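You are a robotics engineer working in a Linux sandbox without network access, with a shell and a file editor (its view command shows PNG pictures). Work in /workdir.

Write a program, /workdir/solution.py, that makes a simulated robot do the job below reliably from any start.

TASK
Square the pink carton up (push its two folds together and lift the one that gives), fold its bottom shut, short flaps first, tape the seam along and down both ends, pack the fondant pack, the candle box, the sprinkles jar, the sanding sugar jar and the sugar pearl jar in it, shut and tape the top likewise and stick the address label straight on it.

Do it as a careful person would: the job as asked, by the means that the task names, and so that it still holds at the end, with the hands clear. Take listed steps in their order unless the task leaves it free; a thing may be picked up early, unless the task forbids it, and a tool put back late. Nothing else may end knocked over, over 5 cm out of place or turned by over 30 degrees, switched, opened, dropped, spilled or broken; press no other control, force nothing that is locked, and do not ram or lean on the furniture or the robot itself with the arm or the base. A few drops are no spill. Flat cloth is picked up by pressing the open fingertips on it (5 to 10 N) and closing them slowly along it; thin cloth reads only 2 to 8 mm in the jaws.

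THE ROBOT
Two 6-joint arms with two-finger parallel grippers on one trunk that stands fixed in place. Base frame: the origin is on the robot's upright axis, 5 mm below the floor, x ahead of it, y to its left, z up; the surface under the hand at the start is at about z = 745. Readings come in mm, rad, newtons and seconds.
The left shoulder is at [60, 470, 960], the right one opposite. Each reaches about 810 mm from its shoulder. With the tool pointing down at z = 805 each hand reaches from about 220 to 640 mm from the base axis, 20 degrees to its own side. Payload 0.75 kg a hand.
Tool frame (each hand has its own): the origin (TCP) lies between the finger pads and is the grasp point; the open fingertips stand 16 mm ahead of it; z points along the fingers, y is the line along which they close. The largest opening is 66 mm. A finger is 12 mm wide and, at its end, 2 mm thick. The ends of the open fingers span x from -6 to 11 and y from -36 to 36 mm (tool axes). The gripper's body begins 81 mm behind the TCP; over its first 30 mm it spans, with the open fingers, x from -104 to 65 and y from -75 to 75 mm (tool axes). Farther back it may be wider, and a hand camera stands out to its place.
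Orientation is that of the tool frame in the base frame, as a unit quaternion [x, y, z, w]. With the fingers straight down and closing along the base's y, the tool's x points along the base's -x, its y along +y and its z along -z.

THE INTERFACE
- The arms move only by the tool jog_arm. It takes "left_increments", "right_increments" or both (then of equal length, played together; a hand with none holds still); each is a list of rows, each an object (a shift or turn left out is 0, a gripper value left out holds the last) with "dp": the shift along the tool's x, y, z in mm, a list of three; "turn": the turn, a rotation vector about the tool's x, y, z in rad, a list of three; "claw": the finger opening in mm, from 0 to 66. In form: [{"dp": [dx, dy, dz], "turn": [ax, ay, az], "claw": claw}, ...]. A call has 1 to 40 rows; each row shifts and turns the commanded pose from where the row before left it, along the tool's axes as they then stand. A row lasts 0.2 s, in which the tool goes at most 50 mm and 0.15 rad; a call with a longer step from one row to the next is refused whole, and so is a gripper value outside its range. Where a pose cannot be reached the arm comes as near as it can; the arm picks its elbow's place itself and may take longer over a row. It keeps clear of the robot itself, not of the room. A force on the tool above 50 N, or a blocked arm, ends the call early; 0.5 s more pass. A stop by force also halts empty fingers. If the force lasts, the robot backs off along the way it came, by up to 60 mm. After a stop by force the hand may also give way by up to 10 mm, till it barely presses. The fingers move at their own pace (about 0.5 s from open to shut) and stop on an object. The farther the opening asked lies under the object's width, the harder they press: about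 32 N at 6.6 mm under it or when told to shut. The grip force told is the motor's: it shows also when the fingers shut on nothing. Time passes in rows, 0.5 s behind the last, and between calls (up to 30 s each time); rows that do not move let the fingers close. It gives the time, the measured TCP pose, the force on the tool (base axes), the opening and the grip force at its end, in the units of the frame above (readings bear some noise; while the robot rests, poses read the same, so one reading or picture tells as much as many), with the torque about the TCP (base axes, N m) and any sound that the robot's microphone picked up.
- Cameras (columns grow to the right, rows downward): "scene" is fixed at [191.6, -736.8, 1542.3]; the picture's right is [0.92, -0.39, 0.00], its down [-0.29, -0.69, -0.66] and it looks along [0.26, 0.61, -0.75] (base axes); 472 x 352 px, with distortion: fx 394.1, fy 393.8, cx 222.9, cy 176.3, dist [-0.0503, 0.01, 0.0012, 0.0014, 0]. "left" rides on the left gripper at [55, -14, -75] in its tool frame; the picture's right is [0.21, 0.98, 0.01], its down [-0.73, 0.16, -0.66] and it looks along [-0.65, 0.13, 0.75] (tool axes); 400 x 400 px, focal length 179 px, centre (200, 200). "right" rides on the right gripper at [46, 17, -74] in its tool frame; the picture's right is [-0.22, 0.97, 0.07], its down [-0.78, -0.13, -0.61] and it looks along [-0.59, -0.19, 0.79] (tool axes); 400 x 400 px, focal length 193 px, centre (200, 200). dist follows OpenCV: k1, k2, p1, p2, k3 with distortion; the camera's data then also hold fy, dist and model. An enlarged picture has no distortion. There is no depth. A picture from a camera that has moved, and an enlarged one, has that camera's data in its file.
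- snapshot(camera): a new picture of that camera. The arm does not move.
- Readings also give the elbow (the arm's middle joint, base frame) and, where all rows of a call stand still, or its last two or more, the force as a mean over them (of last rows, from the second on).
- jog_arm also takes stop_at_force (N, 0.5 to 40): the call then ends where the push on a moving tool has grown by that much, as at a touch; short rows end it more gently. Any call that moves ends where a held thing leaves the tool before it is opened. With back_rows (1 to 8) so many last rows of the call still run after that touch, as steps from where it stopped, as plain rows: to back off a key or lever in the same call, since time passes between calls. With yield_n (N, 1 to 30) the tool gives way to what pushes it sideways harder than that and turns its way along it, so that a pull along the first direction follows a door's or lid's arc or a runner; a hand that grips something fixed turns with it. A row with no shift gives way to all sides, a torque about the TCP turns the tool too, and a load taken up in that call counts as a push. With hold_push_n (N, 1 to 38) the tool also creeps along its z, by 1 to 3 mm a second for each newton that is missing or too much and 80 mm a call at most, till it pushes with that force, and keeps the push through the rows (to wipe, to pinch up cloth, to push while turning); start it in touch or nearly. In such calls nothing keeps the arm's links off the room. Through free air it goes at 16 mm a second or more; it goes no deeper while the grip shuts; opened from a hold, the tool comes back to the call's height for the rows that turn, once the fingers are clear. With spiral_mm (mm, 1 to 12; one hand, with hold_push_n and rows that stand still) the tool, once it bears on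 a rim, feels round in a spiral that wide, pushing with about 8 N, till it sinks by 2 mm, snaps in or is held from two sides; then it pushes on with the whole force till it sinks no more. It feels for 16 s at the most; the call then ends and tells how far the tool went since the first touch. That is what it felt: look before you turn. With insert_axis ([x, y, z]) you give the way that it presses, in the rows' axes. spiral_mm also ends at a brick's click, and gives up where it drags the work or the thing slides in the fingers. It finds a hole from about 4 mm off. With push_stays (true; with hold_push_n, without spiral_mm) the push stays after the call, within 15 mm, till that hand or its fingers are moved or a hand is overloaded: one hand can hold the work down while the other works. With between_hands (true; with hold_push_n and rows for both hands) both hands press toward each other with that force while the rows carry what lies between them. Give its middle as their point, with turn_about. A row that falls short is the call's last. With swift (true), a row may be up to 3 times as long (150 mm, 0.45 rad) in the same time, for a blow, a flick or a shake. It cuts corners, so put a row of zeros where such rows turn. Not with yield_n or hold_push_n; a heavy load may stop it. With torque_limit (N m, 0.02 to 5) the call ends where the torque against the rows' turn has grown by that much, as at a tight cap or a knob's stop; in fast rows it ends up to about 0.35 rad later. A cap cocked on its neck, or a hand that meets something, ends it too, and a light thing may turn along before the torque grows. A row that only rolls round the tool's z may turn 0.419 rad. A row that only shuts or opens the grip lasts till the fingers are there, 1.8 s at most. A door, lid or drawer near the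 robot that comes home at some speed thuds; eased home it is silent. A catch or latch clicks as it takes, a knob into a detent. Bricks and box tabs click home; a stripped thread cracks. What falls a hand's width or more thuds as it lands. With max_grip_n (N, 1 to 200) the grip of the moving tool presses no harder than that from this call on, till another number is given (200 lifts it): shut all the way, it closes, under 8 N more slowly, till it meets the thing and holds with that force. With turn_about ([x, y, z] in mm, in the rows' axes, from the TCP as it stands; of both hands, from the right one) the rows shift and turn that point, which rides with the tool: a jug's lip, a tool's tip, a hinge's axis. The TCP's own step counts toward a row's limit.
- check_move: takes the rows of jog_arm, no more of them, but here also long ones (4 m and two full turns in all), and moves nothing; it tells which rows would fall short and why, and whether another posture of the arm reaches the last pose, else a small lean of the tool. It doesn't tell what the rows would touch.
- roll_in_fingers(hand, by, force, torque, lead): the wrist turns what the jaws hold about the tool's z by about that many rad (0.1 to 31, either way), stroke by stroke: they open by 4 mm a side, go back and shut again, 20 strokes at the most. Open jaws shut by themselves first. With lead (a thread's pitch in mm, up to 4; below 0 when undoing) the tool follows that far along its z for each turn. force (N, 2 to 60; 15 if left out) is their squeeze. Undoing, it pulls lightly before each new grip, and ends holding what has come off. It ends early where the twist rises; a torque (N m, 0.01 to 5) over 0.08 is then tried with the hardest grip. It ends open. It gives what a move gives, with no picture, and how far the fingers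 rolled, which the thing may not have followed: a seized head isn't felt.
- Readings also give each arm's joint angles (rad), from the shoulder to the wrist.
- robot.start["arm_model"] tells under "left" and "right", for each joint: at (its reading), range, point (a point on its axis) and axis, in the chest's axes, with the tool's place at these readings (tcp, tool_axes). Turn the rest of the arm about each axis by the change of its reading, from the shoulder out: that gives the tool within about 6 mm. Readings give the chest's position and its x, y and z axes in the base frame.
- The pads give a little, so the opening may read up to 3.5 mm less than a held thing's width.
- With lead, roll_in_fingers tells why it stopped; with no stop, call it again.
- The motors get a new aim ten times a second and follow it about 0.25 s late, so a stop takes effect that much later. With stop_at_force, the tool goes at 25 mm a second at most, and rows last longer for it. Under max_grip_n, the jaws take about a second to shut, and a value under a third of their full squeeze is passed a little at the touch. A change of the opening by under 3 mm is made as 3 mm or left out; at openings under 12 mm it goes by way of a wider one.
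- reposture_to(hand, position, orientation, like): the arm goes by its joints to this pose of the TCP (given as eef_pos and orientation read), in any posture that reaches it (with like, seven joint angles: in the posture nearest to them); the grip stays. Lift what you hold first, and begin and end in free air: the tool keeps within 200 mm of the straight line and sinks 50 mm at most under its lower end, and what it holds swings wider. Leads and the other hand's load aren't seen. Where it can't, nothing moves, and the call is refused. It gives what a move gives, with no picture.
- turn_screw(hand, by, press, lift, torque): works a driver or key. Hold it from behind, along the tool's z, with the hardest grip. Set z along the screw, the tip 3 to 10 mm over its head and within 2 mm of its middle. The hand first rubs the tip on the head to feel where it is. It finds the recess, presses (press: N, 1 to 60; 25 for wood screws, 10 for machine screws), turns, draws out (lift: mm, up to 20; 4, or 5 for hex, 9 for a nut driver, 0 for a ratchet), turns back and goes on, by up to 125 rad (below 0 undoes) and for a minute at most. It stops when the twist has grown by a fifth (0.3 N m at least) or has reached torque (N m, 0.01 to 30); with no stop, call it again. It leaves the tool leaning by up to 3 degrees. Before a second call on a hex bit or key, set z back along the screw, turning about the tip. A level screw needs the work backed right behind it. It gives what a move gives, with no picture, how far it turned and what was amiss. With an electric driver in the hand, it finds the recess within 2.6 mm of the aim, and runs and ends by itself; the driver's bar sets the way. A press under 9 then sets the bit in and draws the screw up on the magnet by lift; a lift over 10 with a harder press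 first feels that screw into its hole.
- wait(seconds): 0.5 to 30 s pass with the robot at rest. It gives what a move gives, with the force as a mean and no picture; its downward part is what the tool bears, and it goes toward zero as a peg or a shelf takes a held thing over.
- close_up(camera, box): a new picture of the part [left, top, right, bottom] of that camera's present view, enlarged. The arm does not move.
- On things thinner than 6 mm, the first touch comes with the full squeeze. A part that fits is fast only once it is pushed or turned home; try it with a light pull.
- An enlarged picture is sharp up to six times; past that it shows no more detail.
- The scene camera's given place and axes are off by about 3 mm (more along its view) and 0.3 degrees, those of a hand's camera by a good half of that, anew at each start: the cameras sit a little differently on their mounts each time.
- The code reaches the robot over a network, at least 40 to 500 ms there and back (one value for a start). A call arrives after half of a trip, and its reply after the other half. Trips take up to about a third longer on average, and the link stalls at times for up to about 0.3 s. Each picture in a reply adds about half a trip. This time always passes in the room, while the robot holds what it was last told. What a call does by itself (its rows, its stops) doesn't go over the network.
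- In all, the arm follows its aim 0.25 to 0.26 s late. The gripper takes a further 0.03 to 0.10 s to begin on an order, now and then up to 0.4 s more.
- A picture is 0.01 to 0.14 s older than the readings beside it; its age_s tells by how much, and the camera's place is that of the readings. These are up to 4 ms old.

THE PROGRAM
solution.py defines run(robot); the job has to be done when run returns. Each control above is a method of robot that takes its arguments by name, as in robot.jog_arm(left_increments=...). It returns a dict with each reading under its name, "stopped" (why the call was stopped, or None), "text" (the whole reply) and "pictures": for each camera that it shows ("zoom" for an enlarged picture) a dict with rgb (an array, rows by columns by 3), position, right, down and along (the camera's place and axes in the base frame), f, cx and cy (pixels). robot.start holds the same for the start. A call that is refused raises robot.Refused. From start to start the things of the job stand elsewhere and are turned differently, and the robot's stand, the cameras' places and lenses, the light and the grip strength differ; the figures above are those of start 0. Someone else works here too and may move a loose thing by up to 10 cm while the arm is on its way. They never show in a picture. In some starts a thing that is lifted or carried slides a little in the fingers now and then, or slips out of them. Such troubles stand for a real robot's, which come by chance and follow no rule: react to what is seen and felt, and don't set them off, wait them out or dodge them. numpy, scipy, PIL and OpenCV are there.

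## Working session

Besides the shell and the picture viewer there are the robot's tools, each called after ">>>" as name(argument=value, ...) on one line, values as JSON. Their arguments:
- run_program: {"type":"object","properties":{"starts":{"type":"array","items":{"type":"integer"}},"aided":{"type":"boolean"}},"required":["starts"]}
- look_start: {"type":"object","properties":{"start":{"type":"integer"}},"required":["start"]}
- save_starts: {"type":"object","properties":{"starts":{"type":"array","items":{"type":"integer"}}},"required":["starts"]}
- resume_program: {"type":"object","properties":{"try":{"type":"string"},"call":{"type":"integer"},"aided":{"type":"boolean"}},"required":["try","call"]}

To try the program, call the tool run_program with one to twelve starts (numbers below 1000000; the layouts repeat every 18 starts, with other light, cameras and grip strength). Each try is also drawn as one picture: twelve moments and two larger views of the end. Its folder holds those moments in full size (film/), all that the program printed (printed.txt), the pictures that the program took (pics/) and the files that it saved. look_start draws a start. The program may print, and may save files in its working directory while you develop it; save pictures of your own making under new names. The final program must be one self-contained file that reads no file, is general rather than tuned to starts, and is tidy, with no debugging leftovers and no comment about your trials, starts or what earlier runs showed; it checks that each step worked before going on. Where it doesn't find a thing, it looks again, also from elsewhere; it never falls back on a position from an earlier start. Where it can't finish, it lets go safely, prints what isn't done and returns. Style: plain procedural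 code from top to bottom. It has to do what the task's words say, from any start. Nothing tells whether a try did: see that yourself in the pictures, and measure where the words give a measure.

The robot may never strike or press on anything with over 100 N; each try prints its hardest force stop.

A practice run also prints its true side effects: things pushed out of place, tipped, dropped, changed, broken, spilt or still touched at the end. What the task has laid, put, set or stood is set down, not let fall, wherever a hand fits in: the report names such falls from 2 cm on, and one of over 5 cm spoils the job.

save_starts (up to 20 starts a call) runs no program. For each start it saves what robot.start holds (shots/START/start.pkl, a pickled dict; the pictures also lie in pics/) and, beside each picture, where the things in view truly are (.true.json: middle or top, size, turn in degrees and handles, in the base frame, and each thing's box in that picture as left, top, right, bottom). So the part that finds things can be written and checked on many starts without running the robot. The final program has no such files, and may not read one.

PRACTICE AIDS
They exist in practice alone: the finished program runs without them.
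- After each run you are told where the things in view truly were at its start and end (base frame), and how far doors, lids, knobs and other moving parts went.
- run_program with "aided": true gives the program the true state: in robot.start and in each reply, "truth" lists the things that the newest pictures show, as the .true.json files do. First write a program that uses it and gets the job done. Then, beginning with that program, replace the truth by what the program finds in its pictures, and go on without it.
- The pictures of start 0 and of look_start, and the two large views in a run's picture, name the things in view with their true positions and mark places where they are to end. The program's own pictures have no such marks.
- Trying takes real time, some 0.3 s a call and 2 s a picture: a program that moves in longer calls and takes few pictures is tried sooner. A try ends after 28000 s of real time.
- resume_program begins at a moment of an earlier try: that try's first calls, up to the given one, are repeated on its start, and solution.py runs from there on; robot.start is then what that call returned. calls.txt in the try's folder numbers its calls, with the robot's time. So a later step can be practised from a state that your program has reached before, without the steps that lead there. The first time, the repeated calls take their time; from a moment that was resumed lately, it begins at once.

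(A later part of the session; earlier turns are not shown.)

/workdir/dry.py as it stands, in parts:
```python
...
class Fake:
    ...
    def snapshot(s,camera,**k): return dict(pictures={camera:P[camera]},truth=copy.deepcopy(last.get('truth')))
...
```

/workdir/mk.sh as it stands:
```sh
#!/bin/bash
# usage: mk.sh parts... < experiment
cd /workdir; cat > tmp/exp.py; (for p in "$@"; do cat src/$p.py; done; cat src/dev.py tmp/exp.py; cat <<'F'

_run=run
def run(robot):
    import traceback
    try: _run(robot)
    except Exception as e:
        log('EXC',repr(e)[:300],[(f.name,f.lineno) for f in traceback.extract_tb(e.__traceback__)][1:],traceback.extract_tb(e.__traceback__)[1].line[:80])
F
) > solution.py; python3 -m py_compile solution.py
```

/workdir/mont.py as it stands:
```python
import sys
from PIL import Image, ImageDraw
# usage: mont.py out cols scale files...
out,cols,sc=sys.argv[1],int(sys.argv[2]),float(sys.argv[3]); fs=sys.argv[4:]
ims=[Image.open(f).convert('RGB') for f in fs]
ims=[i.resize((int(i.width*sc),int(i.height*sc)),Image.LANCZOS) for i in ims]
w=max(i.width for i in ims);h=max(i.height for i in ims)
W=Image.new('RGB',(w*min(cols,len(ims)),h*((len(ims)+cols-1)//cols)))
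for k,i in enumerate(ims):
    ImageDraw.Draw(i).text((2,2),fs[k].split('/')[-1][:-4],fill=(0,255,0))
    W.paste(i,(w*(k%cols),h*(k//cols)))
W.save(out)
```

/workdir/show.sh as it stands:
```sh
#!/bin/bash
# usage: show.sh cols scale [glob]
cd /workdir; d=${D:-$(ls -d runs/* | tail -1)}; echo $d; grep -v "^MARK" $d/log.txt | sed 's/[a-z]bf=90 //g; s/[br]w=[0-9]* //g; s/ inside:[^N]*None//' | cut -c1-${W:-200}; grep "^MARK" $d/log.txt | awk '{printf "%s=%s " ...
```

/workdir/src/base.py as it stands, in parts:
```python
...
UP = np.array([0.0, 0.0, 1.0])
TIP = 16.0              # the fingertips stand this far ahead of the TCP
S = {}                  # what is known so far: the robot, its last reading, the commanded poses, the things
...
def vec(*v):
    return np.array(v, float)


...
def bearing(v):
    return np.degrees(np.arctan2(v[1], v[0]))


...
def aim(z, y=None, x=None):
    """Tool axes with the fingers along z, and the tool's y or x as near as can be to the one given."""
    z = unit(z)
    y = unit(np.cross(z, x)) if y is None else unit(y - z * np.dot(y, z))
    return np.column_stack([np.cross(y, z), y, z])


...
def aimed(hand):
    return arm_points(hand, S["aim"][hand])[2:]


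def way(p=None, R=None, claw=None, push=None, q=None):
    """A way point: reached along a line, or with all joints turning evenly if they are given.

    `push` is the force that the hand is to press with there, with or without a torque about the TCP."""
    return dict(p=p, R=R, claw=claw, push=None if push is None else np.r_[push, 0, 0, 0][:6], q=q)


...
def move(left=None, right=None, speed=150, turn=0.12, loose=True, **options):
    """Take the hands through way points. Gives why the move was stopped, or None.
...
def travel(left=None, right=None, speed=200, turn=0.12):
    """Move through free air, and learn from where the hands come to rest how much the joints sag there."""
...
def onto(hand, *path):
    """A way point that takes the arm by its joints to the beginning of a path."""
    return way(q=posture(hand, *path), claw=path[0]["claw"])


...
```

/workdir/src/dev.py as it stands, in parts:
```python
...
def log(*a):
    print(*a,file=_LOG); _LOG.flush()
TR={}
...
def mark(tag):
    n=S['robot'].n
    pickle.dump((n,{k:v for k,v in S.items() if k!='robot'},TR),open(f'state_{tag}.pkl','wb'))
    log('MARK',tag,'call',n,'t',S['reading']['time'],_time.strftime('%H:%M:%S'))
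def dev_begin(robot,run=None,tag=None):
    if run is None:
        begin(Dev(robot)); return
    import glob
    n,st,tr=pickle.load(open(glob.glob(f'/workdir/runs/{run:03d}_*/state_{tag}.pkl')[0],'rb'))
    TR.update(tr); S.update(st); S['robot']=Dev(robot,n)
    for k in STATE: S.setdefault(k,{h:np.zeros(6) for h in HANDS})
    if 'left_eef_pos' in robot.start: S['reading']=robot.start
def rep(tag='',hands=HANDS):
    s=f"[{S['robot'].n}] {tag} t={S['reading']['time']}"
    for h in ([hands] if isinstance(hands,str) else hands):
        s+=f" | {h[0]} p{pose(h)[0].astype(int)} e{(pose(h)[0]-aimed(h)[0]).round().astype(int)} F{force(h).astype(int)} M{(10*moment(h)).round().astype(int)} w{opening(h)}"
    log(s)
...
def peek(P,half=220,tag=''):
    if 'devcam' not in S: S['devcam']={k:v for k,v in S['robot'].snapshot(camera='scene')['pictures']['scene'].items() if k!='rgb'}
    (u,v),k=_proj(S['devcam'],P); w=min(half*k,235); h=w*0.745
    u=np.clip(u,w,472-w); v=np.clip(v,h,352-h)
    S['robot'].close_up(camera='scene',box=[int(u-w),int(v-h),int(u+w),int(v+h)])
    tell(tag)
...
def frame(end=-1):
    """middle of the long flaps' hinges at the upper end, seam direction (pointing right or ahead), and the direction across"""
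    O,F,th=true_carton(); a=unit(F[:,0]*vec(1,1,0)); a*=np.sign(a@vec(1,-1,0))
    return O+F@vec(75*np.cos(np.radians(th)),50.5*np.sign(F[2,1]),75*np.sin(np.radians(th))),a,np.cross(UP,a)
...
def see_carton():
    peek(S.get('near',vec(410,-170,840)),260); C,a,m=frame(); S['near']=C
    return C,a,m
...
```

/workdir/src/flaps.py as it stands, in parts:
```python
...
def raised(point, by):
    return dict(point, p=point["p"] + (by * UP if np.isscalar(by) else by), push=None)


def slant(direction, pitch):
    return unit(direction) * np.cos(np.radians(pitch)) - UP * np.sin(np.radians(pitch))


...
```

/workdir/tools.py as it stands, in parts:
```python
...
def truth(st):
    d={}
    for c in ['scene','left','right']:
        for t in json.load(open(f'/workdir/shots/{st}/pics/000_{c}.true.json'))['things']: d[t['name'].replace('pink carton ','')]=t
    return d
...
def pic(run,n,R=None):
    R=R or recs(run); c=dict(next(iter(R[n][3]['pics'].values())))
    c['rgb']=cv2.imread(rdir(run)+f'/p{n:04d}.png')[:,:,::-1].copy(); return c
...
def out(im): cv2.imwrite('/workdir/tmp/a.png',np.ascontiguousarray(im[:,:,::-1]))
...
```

```bash
cd /workdir && sed -n '/^def run(robot)/,/^_run=run/p' runs/063_start6/solution.py; cat runs/063_start6/log.txt | cut -c1-330; cat tools.py; python3 -c "
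from tools import *
for k,t in truth(6).items(): print(k,t)
" | cut -c1-420
```

```text
def run(robot):
    dev_begin(robot,61,'taped'); C,a,m=frame(); T=S['table']; robot=S['robot']
    L=vec(582,206,T+74.5); e=heading(10)
    def lab():
        t=TR['address label']; f=TR['label feeder']; log('   label',t['centre'],t['yaw'],t['tilt'],t['foot_top_z'],t['n'],'feeder',f['centre'],f['yaw'])
    R=aim(slant(e,20),x=np.cross(UP,e)); p=L-42*e-TIP*R[:,2]
    travel(left=[way(aimed('left')[0]+vec(0,100,50)),onto('left',way(p-60*e+60*UP,R,30),way(p,R)),way(p-40*e)]); robot.snapshot(camera='left'); mark('look')
    move(left=way(p),speed=50); rep('','left'); robot.snapshot(camera='left')
    move(left=[way(claw=0),way()]); rep('','left'); peek(L,150); lab(); mark('pinch')
    move(left=way(p-30*e+5*UP),speed=40); rep('','left'); peek(L,150); lab()
    move(left=way(p-110*e+30*UP),speed=40); rep('','left'); peek(L-80*e,150); lab(); robot.snapshot(camera='left')
    travel(left=way(p-130*e+110*UP-150*m)); peek(aimed('left')[0]+50*e,150); lab(); robot.snapshot(camera='left'); mark('held')

_run=run
def run(robot):
    import traceback
    try: _run(robot)
    except Exception as e:
        log('EXC',repr(e)[:300],[(f.name,f.lineno) for f in traceback.extract_tb(e.__traceback__)][1:],traceback.extract_tb(e.__traceback__)[1].line[:80])
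MARK look call 307 t 662.8 13:27:38
[308]  t=664.5 | l p[525 197 819] e[-1  1  0] F[-6  5  4] M[-1  0  2] w30.0
[310]  t=666.1 | l p[526 197 821] e[0 1 3] F[-7  5  6] M[-1 -2 -1] w0.1
[311]  TRUE btf=90 ftf=90 rtf=90 bw=92 lw=88 rw=88 pe gun:[ 599 -403  767] y28 t0
   label [583.0, 206.0, 820.0] -80.0 0 [813.0, 826.0] 311 feeder [608.0, 210.0, 776.0] -80.0
MARK pinch call 311 t 666.1 13:27:41
[312]  t=667.9 | l p[494 194 823] e[-2  4  0] F[ 6 -7 -7] M[ 1  1 -3] w0.1
[313]  TRUE btf=90 ftf=90 rtf=90 bw=92 lw=88 rw=88 pe gun:[ 599 -403  767] y28 t0
   label [551.0, 203.0, 821.0] -80.0 0 [813.0, 828.0] 313 feeder [608.0, 210.0, 776.0] -80.0
[314]  t=671.1 | l p[417 180 850] e[0 3 2] F[ 5 -6 -7] M[ 0  1 -2] w0.1
[315]  TRUE btf=90 ftf=90 rtf=90 bw=92 lw=88 rw=88 pe gun:[ 599 -403  767] y28 t0
   label [467.0, 189.0, 825.0] -79.0 35 [795.0, 854.0] 315 feeder [608.0, 210.0, 776.0] -80.0
[318]  TRUE btf=90 ftf=90 rtf=90 bw=92 lw=88 rw=88 pe gun:[ 599 -403  767] y28 t0
   label [403.0, 42.0, 902.0] -80.0 34 [873.0, 931.0] 318 feeder [608.0, 210.0, 776.0] -80.0
MARK held call 319 t 673.4 13:27:51
import pickle,json,glob
exec(open('/workdir/src/base.py').read())
np.set_printoptions(precision=1,suppress=True,linewidth=200)
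def truth(st):
    d={}
    for c in ['scene','left','right']:
        for t in json.load(open(f'/workdir/shots/{st}/pics/000_{c}.true.json'))['things']: d[t['name'].replace('pink carton ','')]=t
    return d
def start(st): return pickle.load(open(f'/workdir/shots/{st}/start.pkl','rb'))
def proj(c,P):
    d=np.asarray(P,float)-c['position']; z=np.maximum(d@c['along'],1e-3); x=d@c['right']/z; y=d@c['down']/z
    if 'dist' in c:
        k1,k2,p1,p2,k3=c['dist']; r=x*x+y*y; g=1+k1*r+k2*r*r+k3*r**3
        x,y=x*g+2*p1*x*y+p2*(r+2*x*x),y*g+p1*(r+2*y*y)+2*p2*x*y
    return np.stack([c['cx']+c['f']*x,c['cy']+c.get('fy',c['f'])*y],-1)
def rdir(run): return sorted(glob.glob(f'/workdir/runs/{run:03d}_*' if isinstance(run,int) else f'/workdir/runs/{run}'))[0]
def recs(run):
    out={}
    with open(rdir(run)+'/rec.pkl','rb') as f:
        while True:
            try: r=pickle.load(f); out[r[0]]=r
            except EOFError: return out
def pic(run,n,R=None):
    R=R or recs(run); c=dict(next(iter(R[n][3]['pics'].values())))
    c['rgb']=cv2.imread(rdir(run)+f'/p{n:04d}.png')[:,:,::-1].copy(); return c
def filepic(f):
    c={k:(np.array(v) if isinstance(v,list) else v) for k,v in json.load(open(f+'.json')).items()}; c['rgb']=cv2.imread(f+'.png')[:,:,::-1].copy(); return c
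def rect(c,O,u,v,ur,vr,s=0.5,grid=20):
    U,V=np.meshgrid(np.arange(ur[0],ur[1],s),np.arange(vr[1],vr[0],-s))
    uv=proj(c,O+U[...,None]*u+V[...,None]*v).astype(np.float32)
    im=cv2.remap(c['rgb'],uv[...,0],uv[...,1],cv2.INTER_LINEAR)
    if grid:
        im[(np.abs(wrap(U,grid))<s/2+1e-6)&(np.abs(wrap(V,5*s))<s/2+1e-6)]=(0,255,0); im[(np.abs(wrap(V,grid))<s/2+1e-6)&(np.abs(wrap(U,5*s))<s/2+1e-6)]=(0,255,0)
        for x in range(int(ur[0])//grid*grid+grid,int(ur[1]),grid): cv2.putText(im,str(x),(int((x-ur[0])/s)-8,10),0,0.3,(255,255,255))
        for x in range(int(vr[0])//grid*grid+grid,int(vr[1]),grid): cv2.putText(im,str(x),(0,int((vr[1]-x)/s)+3),0,0.3,(255,255,255))
    return im
def out(im): cv2.imwrite('/workdir/tmp/a.png',np.ascontiguousarray(im[:,:,::-1]))
def table(st): return float(np.median([t['foot_top_z'][0] for k,t in truth(st).items() if k.split()[-1] in('jar','box','pack','feeder')]))
pink carton {'name': 'pink carton', 'centre': [432.0, -75.0, 740.0], 'size': [220.0, 101.0, 4.0], 'yaw': -91.0, 'tilt': 0, 'foot_top_z': [738.0, 742.0]}
fondant pack {'name': 'fondant pack', 'centre': [306.0, 216.0, 754.0], 'size': [75.0, 45.0, 31.0], 'yaw': 5.0, 'tilt': 0, 'foot_top_z': [738.0, 769.0], 'box': [384, 11, 400, 75]}
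inside {'name': 'pink carton inside', 'top': [387.0, -74.0, 817.0], 'size': [208.0, 138.0], 'yaw': -91.0}
candle box {'name': 'candle box', 'centre': [445.0, 245.0, 751.0], 'size': [82.0, 43.0, 25.0], 'yaw': 86.0, 'tilt': 0, 'foot_top_z': [738.0, 764.0], 'box': [385, 116, 400, 146]}
sprinkles jar {'name': 'sprinkles jar', 'centre': [333.0, 128.0, 772.0], 'size': [44.0, 44.0, 67.0], 'yaw': -109.0, 'tilt': 0, 'foot_top_z': [738.0, 805.0], 'box': [324, 70, 383, 107]}
sanding sugar jar {'name': 'sanding sugar jar', 'centre': [458.0, 92.0, 772.0], 'size': [44.0, 44.0, 67.0], 'yaw': 113.0, 'tilt': 0, 'foot_top_z': [738.0, 805.0], 'box': [313, 151, 342, 160]}
sugar pearl jar {'name': 'sugar pearl jar', 'centre': [368.0, 320.0, 772.0], 'size': [44.0, 44.0, 67.0], 'yaw': 46.0, 'tilt': 0, 'foot_top_z': [738.0, 805.0]}
address label {'name': 'address label', 'centre': [582.0, 206.0, 813.0], 'size': [76.0, 114.0, 0.0], 'yaw': -80.0, 'tilt': 0, 'foot_top_z': [813.0, 814.0]}
left bottom flap {'name': 'pink carton left bottom flap', 'centre': [348.0, -38.0, 747.0], 'handles': [[317.0, -61.0, 747.0]], 'moves': 'turns', 'axis': [-0.03, -1.0, 0.03], 'pivot': [386.0, -39.0, 747.0], 'now': 0.0, 'shut_open': [90.0, 0.0], 'box': [202, 100, 286, 168]}
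front bottom flap {'name': 'pink carton front bottom flap', 'centre': [343.0, -73.0, 740.0], 'handles': [[314.0, -37.0, 740.0]], 'moves': 'turns', 'axis': [0.03, 1.0, 0.0], 'pivot': [381.0, -74.0, 740.0], 'now': 0.0, 'shut_open': [90.0, 0.0], 'box': [169, 98, 278, 165]}
back bottom flap {'name': 'pink carton back bottom flap', 'centre': [339.0, -223.0, 749.0], 'handles': [[309.0, -258.0, 749.0]], 'moves': 'turns', 'axis': [-0.03, -1.0, 0.0], 'pivot': [377.0, -224.0, 749.0], 'now': 0.0, 'shut_open': [90.0, 0.0], 'box': [108, 132, 212, 197]}
left wall {'name': 'pink carton left wall', 'centre': [433.0, -40.0, 747.0], 'moves': 'turns', 'axis': [-1.0, 0.03, 0.0], 'pivot': [431.0, -115.0, 747.0], 'now': 2.0, 'shut_open': [90.0, 0.0], 'box': [214, 140, 290, 203]}
back wall {'name': 'pink carton back wall', 'centre': [428.0, -225.0, 749.0], 'moves': 'turns', 'axis': [-1.0, 0.03, 0.0], 'pivot': [425.0, -335.0, 747.0], 'now': 178.0, 'shut_open': [90.0, 0.0], 'box': [127, 166, 229, 227]}
left top flap {'name': 'pink carton left top flap', 'centre': [518.0, -42.0, 747.0], 'handles': [[547.0, -43.0, 747.0]], 'moves': 'turns', 'axis': [0.03, 1.0, -0.03], 'pivot': [479.0, -42.0, 747.0], 'now': 0.0, 'shut_open': [90.0, 0.0], 'box': [229, 186, 294, 226]}
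front top flap {'name': 'pink carton front top flap', 'centre': [521.0, -78.0, 740.0], 'handles': [[550.0, -78.0, 740.0]], 'moves': 'turns', 'axis': [-0.03, -1.0, 0.0], 'pivot': [482.0, -77.0, 740.0], 'now': 0.0, 'shut_open': [90.0, 0.0], 'box': [228, 203, 238, 225]}
label feeder {'name': 'label feeder', 'centre': [608.0, 210.0, 776.0], 'size': [120.0, 118.0, 75.0], 'yaw': -80.0, 'tilt': 0, 'foot_top_z': [738.0, 813.0]}
```

View /workdir/tmp/a.png

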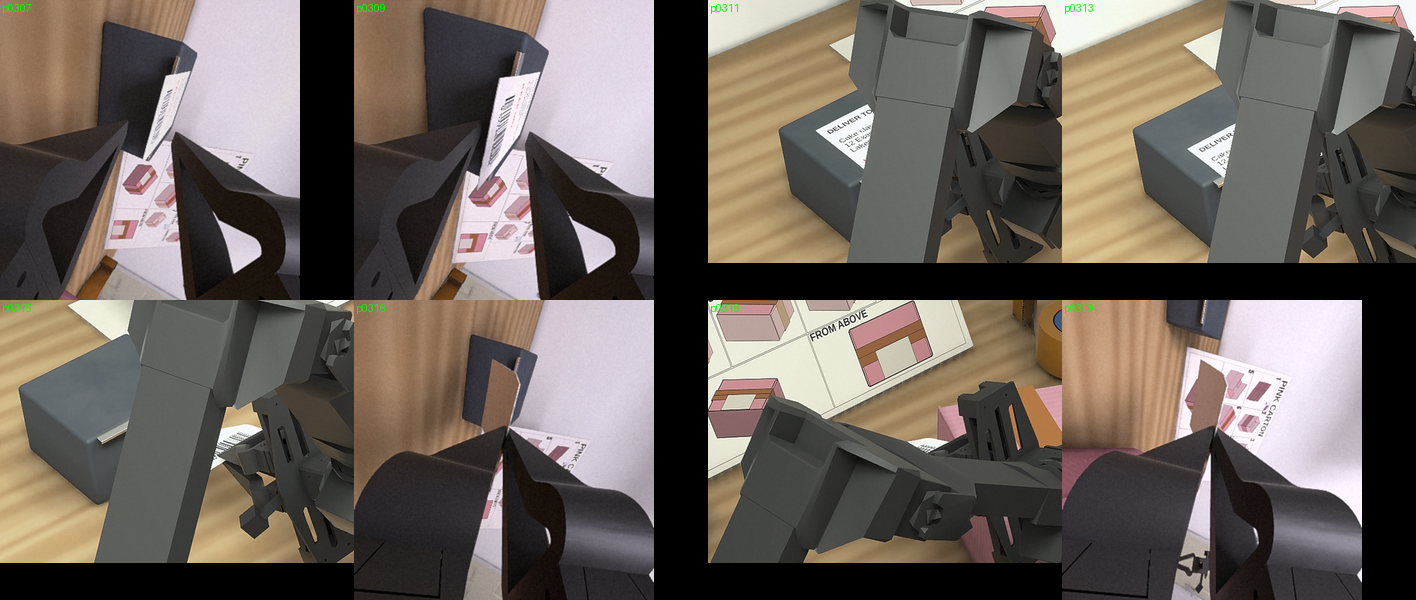

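```bash
cd /workdir && python3 -c "
from tools import *
c=pic(63,318)
im=c['rgb']; print(im.shape)
a=cv2.resize(im[0:200,0:420],None,fx=2.5,fy=2.5,interpolation=cv2.INTER_CUBIC)
out(a)
"; ls runs | head -70 | tr '\n' ' '; ls tmp
```

```text
(351, 472, 3)
002_start11 003_start11 004_start8 005_start6 006_start6 007_start6 008_start6 009_start6 010_start6 011_start6 012_start6 013_start6 014_start6 015_start6 016_start24 016_start6 016_start9 017_start6 018_start6 019_start6 020_start6 021_start6 022_start6 023_start6 024_start6 025_start6 026_start6 027_start6 028_start6 029_start6 030_start6 031_start6 032_start6 033_start6 034_start6 035_start6 036_start6 037_start6 038_start6 039_start6 040_start6 041_start6 042_start6 043_start6 044_start6 045_start6 046_start6 047_start6 048_start6 049_start6 050_start6 051_start6 052_start6 053_start6 054_start6 055_start6 056_start6 057_start6 058_start6 059_start6 060_start6 061_start6 062_start6 063_start6 a.png
b.png
cal.pkl
cal.py
e.py
e2.py
exp.py
flip_splay.py
fric.py
g.py
k.py
k2.py
kin.py
lay.py
m0.png
m1.png
pack.py
sid.py
topfork.py
```

View /workdir/tmp/a.png

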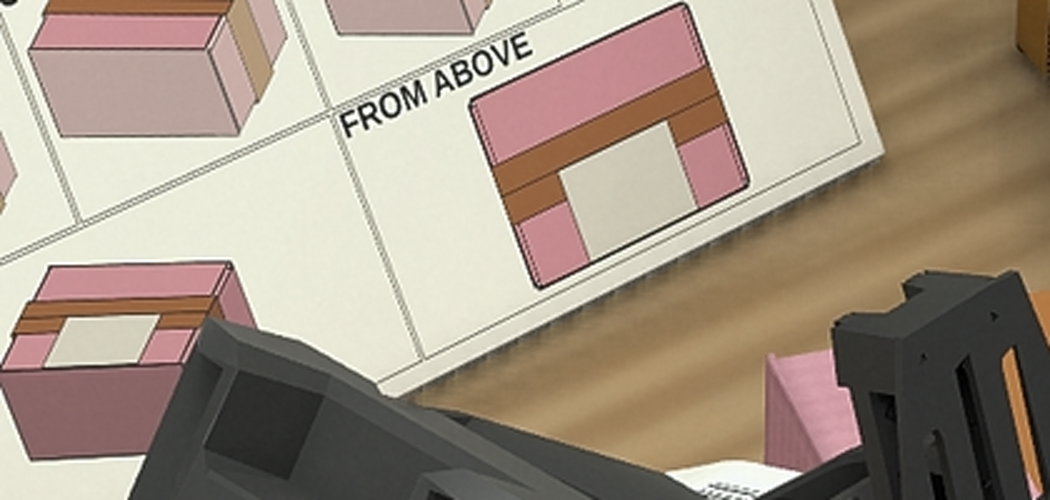

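```bash
cd /workdir && ./mk.sh base flaps goods tape <<'E'
def run(robot):
    dev_begin(robot,63,'held'); box=C,a,m=see_carton(); T=S['table']; robot=S['robot']; log(C,a)
    def lab():
        t=TR['address label']; log('   label',np.array([a,m,UP])@(t['centre']-C),t['yaw']+90-bearing(a),t['tilt'],t['foot_top_z'],t['n'])
    R=aim(slant(a,25),x=m)
    def at(s,h): return way(C+s*a+30*m+(3+h)*UP,R)
    def pk(): rep(); peek(C,150); lab()
    travel(left=[onto('left',at(-36,100),at(-56,12)),at(-36,70)]); pk(); mark('over')
    move(left=[at(-40,55),at(-51,30)],speed=40); pk()
    move(left=[at(-56,13)],speed=40); pk(); robot.snapshot(camera='left'); mark('laid')
    Rr=aim(0.3*m-UP,x=m)
    def press(s,d,f): return way(C+s*a+d*m+3*UP-TIP*Rr[:,2],Rr,0,-f*UP)
    travel(right=[onto('right',raised(press(35,30,0),60),press(35,30,0)),raised(press(35,30,0),15)])
    move(right=[press(35,30,8),press(35,30,8)],speed=40); pk(); robot.snapshot(camera='right'); mark('pressed')
    move(left=[way(claw=10),way()]); pk()
    move(left=[at(-90,20)],speed=40); pk(); robot.snapshot(camera='right'); mark('out')
E
python3 dry.py 63 319
```

```text
dry ok
```

>>> resume_program(try="063_start6", call=319, aided=true)

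```text
start 6: the program ran to its end; ended at 693 s after 17 calls; force stops 0; side effects: order label is still touched; picture: runs/064_start6/film.png
truly, at the start (base frame, mm): pink carton middle [432.0, -75.0, 740.0], turned -91.0 degrees; fondant pack middle [306.0, 216.0, 754.0], turned 5.0 degrees; pink carton inside top [387.0, -74.0, 817.0], turned -91.0 degrees; candle box middle [445.0, 245.0, 751.0], turned 86.0 degrees; sprinkles jar middle [333.0, 128.0, 772.0], turned -109.0 degrees; sanding sugar jar middle [458.0, 92.0, 772.0], turned 113.0 degrees; sugar pearl jar middle [368.0, 320.0, 772.0], turned 46.0 degrees; address label middle [582.0, 206.0, 813.0], turned -80.0 degrees; pink carton left bottom flap middle [348.0, -38.0, 747.0], turned to 0.0 degrees (shut 90.0, open 0.0); pink carton front bottom flap middle [343.0, -73.0, 740.0], turned to 0.0 degrees (shut 90.0, open 0.0); pink carton back bottom flap middle [339.0, -223.0, 749.0], turned to 0.0 degrees (shut 90.0, open 0.0); pink carton left wall middle [433.0, -40.0, 747.0], turned to 2.0 degrees (shut 90.0, open 0.0); pink carton back wall middle [428.0, -225.0, 749.0], turned to 178.0 degrees (shut 90.0, open 0.0); pink carton left top flap middle [518.0, -42.0, 747.0], turned to 0.0 degrees (shut 90.0, open 0.0); pink carton front top flap middle [521.0, -78.0, 740.0], turned to 0.0 degrees (shut 90.0, open 0.0); label feeder middle [608.0, 210.0, 776.0], turned -80.0 degrees
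truly, at the end (base frame, mm): pink carton middle [374.0, -210.0, 791.0], turned 162.0 degrees; address label middle [404.0, -110.0, 847.0], turned -110.0 degrees; pink carton back top flap middle [405.0, -99.0, 841.0], turned to 90.2 degrees (shut 90.0, open 0.0); pink carton right top flap middle [326.0, -112.0, 838.0], turned to 89.9 degrees (shut 90.0, open 0.0); pink carton left top flap middle [465.0, -161.0, 838.0], turned to 89.9 degrees (shut 90.0, open 0.0); pink carton front top flap middle [386.0, -174.0, 841.0], turned to 90.2 degrees (shut 90.0, open 0.0); pink carton right wall middle [289.0, -102.0, 791.0], turned to 87.9 degrees (shut 90.0, open 0.0); pink carton back wall middle [417.0, -63.0, 791.0], turned to 92.1 degrees (shut 90.0, open 0.0); pink carton left wall middle [502.0, -171.0, 791.0], turned to 87.9 degrees (shut 90.0, open 0.0); blue tape gun middle [599.0, -403.0, 767.0], turned 28.0 degrees; leaflet middle [783.0, -65.0, 871.0], turned -82.0 degrees; label feeder middle [608.0, 210.0, 776.0], turned -80.0 degrees
truly, parts that move: pink carton left bottom flap turns from 90 (shut) to 0 (open) degrees: 0 at the start, 0 to 0 on the way, 0 at the end; pink carton front bottom flap turns from 90 (shut) to 0 (open) degrees: 0 at the start, 0 to 0 on the way, 0 at the end; pink carton back bottom flap turns from 90 (shut) to 0 (open) degrees: 0 at the start, 0 to 0 on the way, 0 at the end; pink carton left wall turns from 90 (shut) to 0 (open) degrees: 2 at the start, 2 to 87.9 on the way, 87.9 at the end; pink carton back wall turns from 90 (shut) to 0 (open) degrees: 178 at the start, 92.1 to 178 on the way, 92.1 at the end; pink carton left top flap turns from 90 (shut) to 0 (open) degrees: 0 at the start, 0 to 89.9 on the way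, 89.9 at the end; pink carton front top flap turns from 90 (shut) to 0 (open) degrees: 0 at the start, 0 to 90.3 on the way, 90.2 at the end; pink carton back top flap turns from 90 (shut) to 0 (open) degrees: 90.2 at the start, 90.2 to 90.2 on the way, 90.2 at the end
```

```bash
cd /workdir && ./show.sh 4 0.8
```

```text
runs/064_start6
[320]  TRUE btf=90 ftf=90 rtf=90 carton:[ 374 -210  791] y162 t90 pe gun:[ 599 -403  767] y28 t0
[ 395.3 -136.6  841.2] [ 0.9 -0.3  0. ]
[321]  t=676.2 | l p[372 -96 908] e[0 0 0] F[-2  6  3] M[1 0 1] w0.1 | r p[ 564 -446  883] e[ 2 11  1] F[ 3  0 -4] M[ 1 -1  0] w44.9
[322]  TRUE btf=90 ftf=90 ltf=90 rtf=90 lw=88 carton:[ 374 -210  791] y162 t90 pe gun:[ 599 -403  767] y28 t0
   label [12.3 28.9 38.8] -1.7964901469965255 39 [847.0, 913.0] 322
[323]  t=678.3 | l p[357 -92 877] e[ 1 -1  3] F[ 1 -3  3] M[ 0  2 -1] w0.1 | r p[ 564 -446  883] e[ 2 11  1] F[ 3  0 -4] M[ 0  0 -1] w44.9
[324]  TRUE btf=90 ftf=90 ltf=90 rtf=90 lw=88 carton:[ 374 -210  791] y162 t90 pe gun:[ 599 -403  767] y28 t0
   label [ 4.4 27.3 21.8] -1.7964901469965255 21 [843.0, 883.0] 324
[325]  t=680.0 | l p[353 -90 861] e[2 0 4] F[ 0 -3  3] M[ 0  2 -1] w0.1 | r p[ 564 -446  883] e[ 2 11  1] F[ 3  0 -4] M[ 1 -1  0] w44.9
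[326]  TRUE btf=90 ftf=90 ltf=90 rtf=90 lw=88 carton:[ 374 -210  791] y162 t90 pe gun:[ 599 -403  767] y28 t0
   label [ 2.2 27.7 13.8] -1.7964901469965255 10 [843.0, 867.0] 326
[329]  t=688.2 | l p[353 -90 861] e[2 0 4] F[ 2 -3  3] M[0 1 0] w0.1 | r p[ 430 -124  853] e[-6 -1 -6] F[-3 -2  9] M[-1  1  0] w0.0
[330]  TRUE btf=90 ftf=90 ltf=90 rtf=90 lw=88 carton:[ 374 -210  791] y162 t90 pe gun:[ 599 -403  767] y28 t0
   label [ 2.2 27.7 13.8] -1.7964901469965255 11 [843.0, 867.0] 330
[332]  t=690.1 | l p[352 -89 858] e[1 1 1] F[ 1 -2  1] M[ 0 -1  0] w10.1 | r p[ 430 -124  853] e[-6 -1 -7] F[-3 -2  9] M[-1  1  0] w0.0
[333]  TRUE btf=90 ftf=90 ltf=90 rtf=90 lw=88 carton:[ 374 -210  791] y162 t90 pe gun:[ 599 -403  767] y28 t0
   label [ 0.3 27.   9.8] -1.7964901469965255 9 [843.0, 858.0] 333
[334]  t=692.1 | l p[318 -80 865] e[0 0 1] F[  3 -14  -5] M[ 1  0 -2] w10.1 | r p[ 430 -124  853] e[-6 -1 -7] F[-4 -2  8] M[-1  2  1] w0.0
[335]  TRUE btf=90 ftf=90 ltf=90 rtf=90 lw=88 carton:[ 374 -210  791] y162 t90 pe gun:[ 599 -403  767] y28 t0
   label [-0.  28.   5.8] -1.7964901469965255 8 [843.0, 851.0] 335
over=322 laid=327 pressed=331 out=336 
```

View /workdir/tmp/a.png

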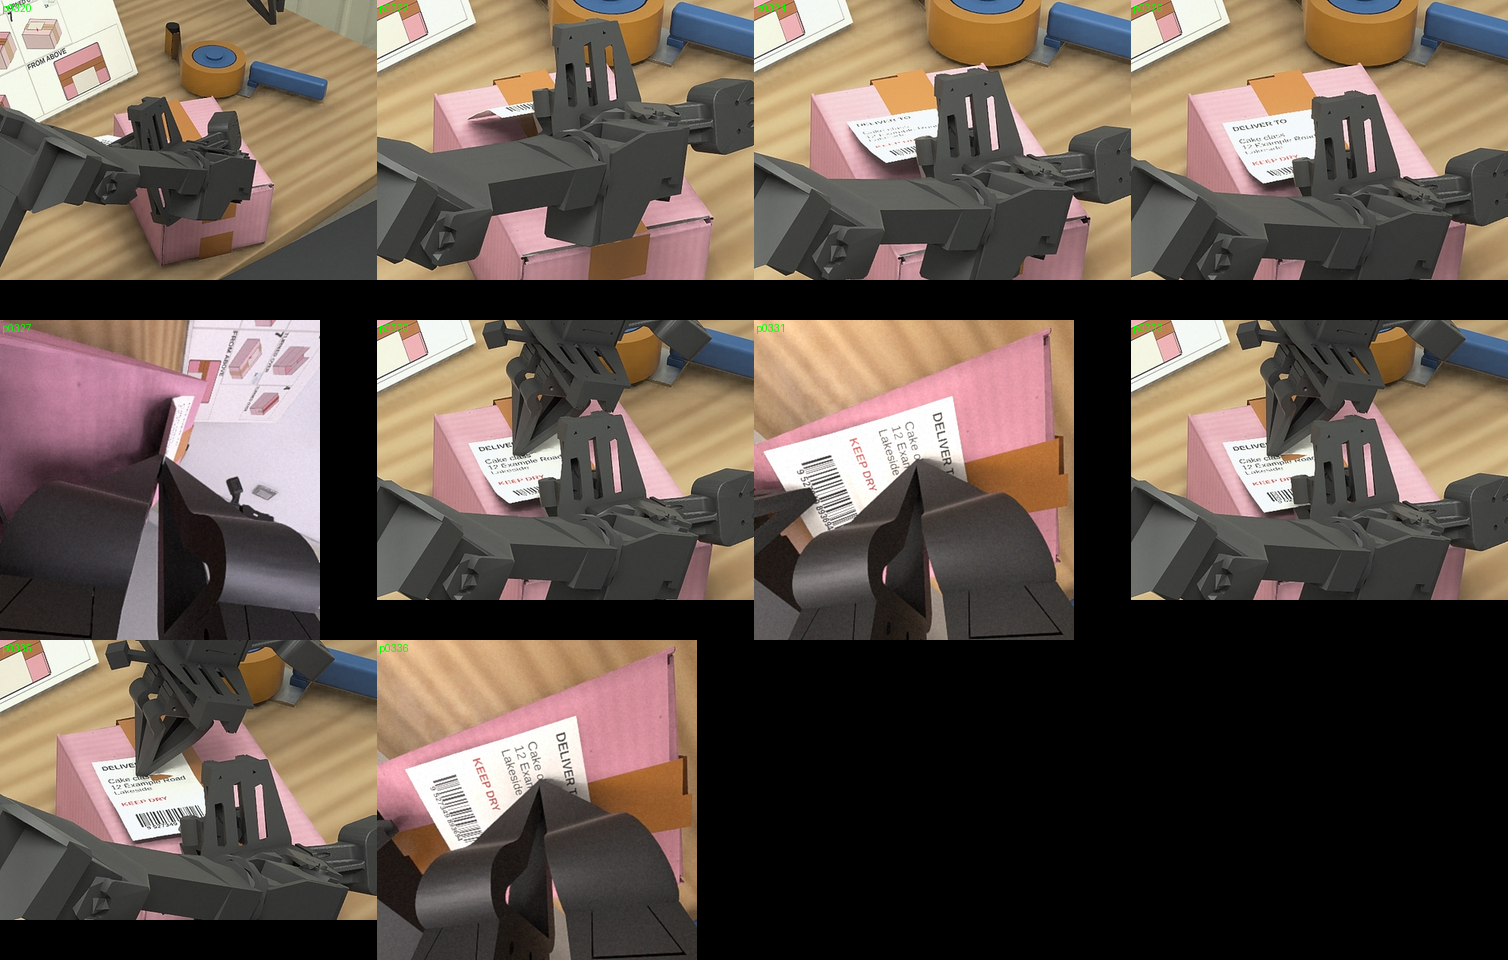

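```bash
cd /workdir && ./mk.sh base flaps goods tape <<'E'
def run(robot):
    dev_begin(robot,64,'out'); box=C,a,m=frame(); T=S['table']; robot=S['robot']; log(C,a)
    def lab():
        t=TR['address label']; log('   label',np.array([a,m,UP])@(t['centre']-C),t['yaw']+90-bearing(a),t['tilt'],t['foot_top_z'],t['n'])
    def pk(): rep('','right'); peek(C,150); lab()
    Rr=aim(-UP,x=-a)
    def press(s,d,f): return way(C+s*a+d*m+3*UP-TIP*Rr[:,2],Rr,44,-f*UP)
    move(right=[way(),way(aimed('right')[0]+30*UP)])
    travel(left=way(aimed('left')[0]+vec(0,200,120)),right=onto('right',raised(press(20,30,0),20)))
    for s in (45,22,0,-22,-45):
        move(right=[raised(press(s,30,0),16),raised(press(s,30,0),0),press(s,30,10),press(s,30,10),raised(press(s,30,0),0),raised(press(s,30,0),16)],speed=50); pk()
    travel(right=way(aimed('right')[0]+vec(-30,0,100))); robot.snapshot(camera='right'); pk(); mark('done')
E
python3 dry.py 64 336
```

```text
dry ok
```

>>> resume_program(try="064_start6", call=336, aided=true)

```text
start 6: the program ran to its end; ended at 715 s after 15 calls; force stops 0; side effects: none; picture: runs/065_start6/film.png
truly, at the start (base frame, mm): pink carton middle [432.0, -75.0, 740.0], turned -91.0 degrees; fondant pack middle [306.0, 216.0, 754.0], turned 5.0 degrees; pink carton inside top [387.0, -74.0, 817.0], turned -91.0 degrees; candle box middle [445.0, 245.0, 751.0], turned 86.0 degrees; sprinkles jar middle [333.0, 128.0, 772.0], turned -109.0 degrees; sanding sugar jar middle [458.0, 92.0, 772.0], turned 113.0 degrees; sugar pearl jar middle [368.0, 320.0, 772.0], turned 46.0 degrees; address label middle [582.0, 206.0, 813.0], turned -80.0 degrees; pink carton left bottom flap middle [348.0, -38.0, 747.0], turned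 to 0.0 degrees (shut 90.0, open 0.0); pink carton front bottom flap middle [343.0, -73.0, 740.0], turned to 0.0 degrees (shut 90.0, open 0.0); pink carton back bottom flap middle [339.0, -223.0, 749.0], turned to 0.0 degrees (shut 90.0, open 0.0); pink carton left wall middle [433.0, -40.0, 747.0], turned to 2.0 degrees (shut 90.0, open 0.0); pink carton back wall middle [428.0, -225.0, 749.0], turned to 178.0 degrees (shut 90.0, open 0.0); pink carton left top flap middle [518.0, -42.0, 747.0], turned to 0.0 degrees (shut 90.0, open 0.0); pink carton front top flap middle [521.0, -78.0, 740.0], turned to 0.0 degrees (shut 90.0, open 0.0); label feeder middle [608.0, 210.0, 776.0], turned -80.0 degrees
truly, at the end (base frame, mm): pink carton middle [374.0, -210.0, 791.0], turned 162.0 degrees; fondant pack middle [395.0, -139.0, 757.0], turned 71.0 degrees; address label middle [404.0, -110.0, 843.0], turned -110.0 degrees; pink carton right top flap middle [326.0, -112.0, 838.0], turned to 89.9 degrees (shut 90.0, open 0.0); pink carton back top flap middle [405.0, -99.0, 841.0], turned to 90.2 degrees (shut 90.0, open 0.0); pink carton front top flap middle [386.0, -174.0, 841.0], turned to 90.2 degrees (shut 90.0, open 0.0); pink carton right wall middle [289.0, -101.0, 791.0], turned to 87.9 degrees (shut 90.0, open 0.0); pink carton left top flap middle [465.0, -161.0, 838.0], turned to 89.9 degrees (shut 90.0, open 0.0); pink carton back wall middle [417.0, -63.0, 791.0], turned to 92.1 degrees (shut 90.0, open 0.0); pink carton left wall middle [502.0, -171.0, 791.0], turned to 87.9 degrees (shut 90.0, open 0.0); label feeder middle [608.0, 210.0, 776.0], turned -80.0 degrees
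truly, parts that move: pink carton left bottom flap turns from 90 (shut) to 0 (open) degrees: 0 at the start, 0 to 0 on the way, 0 at the end; pink carton front bottom flap turns from 90 (shut) to 0 (open) degrees: 0 at the start, 0 to 0 on the way, 0 at the end; pink carton back bottom flap turns from 90 (shut) to 0 (open) degrees: 0 at the start, 0 to 0 on the way, 0 at the end; pink carton left wall turns from 90 (shut) to 0 (open) degrees: 2 at the start, 2 to 87.9 on the way, 87.9 at the end; pink carton back wall turns from 90 (shut) to 0 (open) degrees: 178 at the start, 92.1 to 178 on the way, 92.1 at the end; pink carton left top flap turns from 90 (shut) to 0 (open) degrees: 0 at the start, 0 to 89.9 on the way, 89.9 at the end; pink carton front top flap turns from 90 (shut) to 0 (open) degrees: 0 at the start, 0 to 90.3 on the way, 90.2 at the end; pink carton back top flap turns from 90 (shut) to 0 (open) degrees: 90.2 at the start, 90.2 to 90.2 on the way, 90.2 at the end
```

```bash
cd /workdir && ./show.sh 4 0.8
```

```text
runs/065_start6
[ 395.5 -136.5  841.1] [ 1.  -0.3 -0. ]
[339]  t=700.6 | r p[ 446 -121  873] e[-1  1 -3] F[ 0  0 -5] M[ 1  0 -1] w44.0
[340]  TRUE btf=90 ftf=90 ltf=90 rtf=90 lw=88 carton:[ 374 -210  791] y162 t90 pe gun:[ 599 -403  767] y28 t0
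   label [-0.2 27.8  1.9] -1.8989669775037221 0 [843.0, 844.0] 340
[341]  t=703.6 | r p[ 424 -111  875] e[-1  3 -1] F[ 1  0 -5] M[ 0 -1 -1] w44.0
[342]  TRUE btf=90 ftf=90 ltf=90 rtf=90 lw=88 carton:[ 374 -210  791] y162 t90 pe gun:[ 599 -403  767] y28 t0
   label [-0.2 27.8  1.9] -1.8989669775037221 0 [843.0, 844.0] 342
[343]  t=706.6 | r p[ 403 -107  875] e[-1  1 -1] F[ 0  0 -5] M[ 0 -1  0] w44.0
[344]  TRUE btf=90 ftf=90 ltf=90 rtf=90 lw=88 carton:[ 374 -210  791] y162 t90 pe gun:[ 599 -403  767] y28 t0
   label [-0.2 27.8  1.9] -1.8989669775037221 0 [843.0, 844.0] 344
[345]  t=709.5 | r p[382 -98 876] e[-2  3  0] F[ 0  0 -5] M[ 1 -1  0] w44.0
[346]  TRUE btf=90 ftf=90 ltf=90 rtf=90 lw=88 carton:[ 374 -210  791] y162 t90 pe gun:[ 599 -403  767] y28 t0
   label [-0.2 27.8  1.9] -1.8989669775037221 0 [843.0, 844.0] 346
[347]  t=712.5 | r p[360 -91 875] e[-2  2  0] F[ 0  0 -5] M[ 0 -1  2] w44.0
[348]  TRUE btf=90 ftf=90 ltf=90 rtf=90 lw=88 carton:[ 374 -210  791] y162 t90 pe gun:[ 599 -403  767] y28 t0
   label [-0.2 27.8  1.9] -1.8989669775037221 0 [843.0, 844.0] 348
[350]  t=714.1 | r p[332 -93 978] e[0 0 0] F[ 1  0 -4] M[1 0 1] w44.0
[351]  TRUE btf=90 ftf=90 ltf=90 rtf=90 lw=88 carton:[ 374 -210  791] y162 t90
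   label [-0.2 27.8  1.9] -1.8989669775037221 0 [843.0, 844.0] 351
done=351 
```

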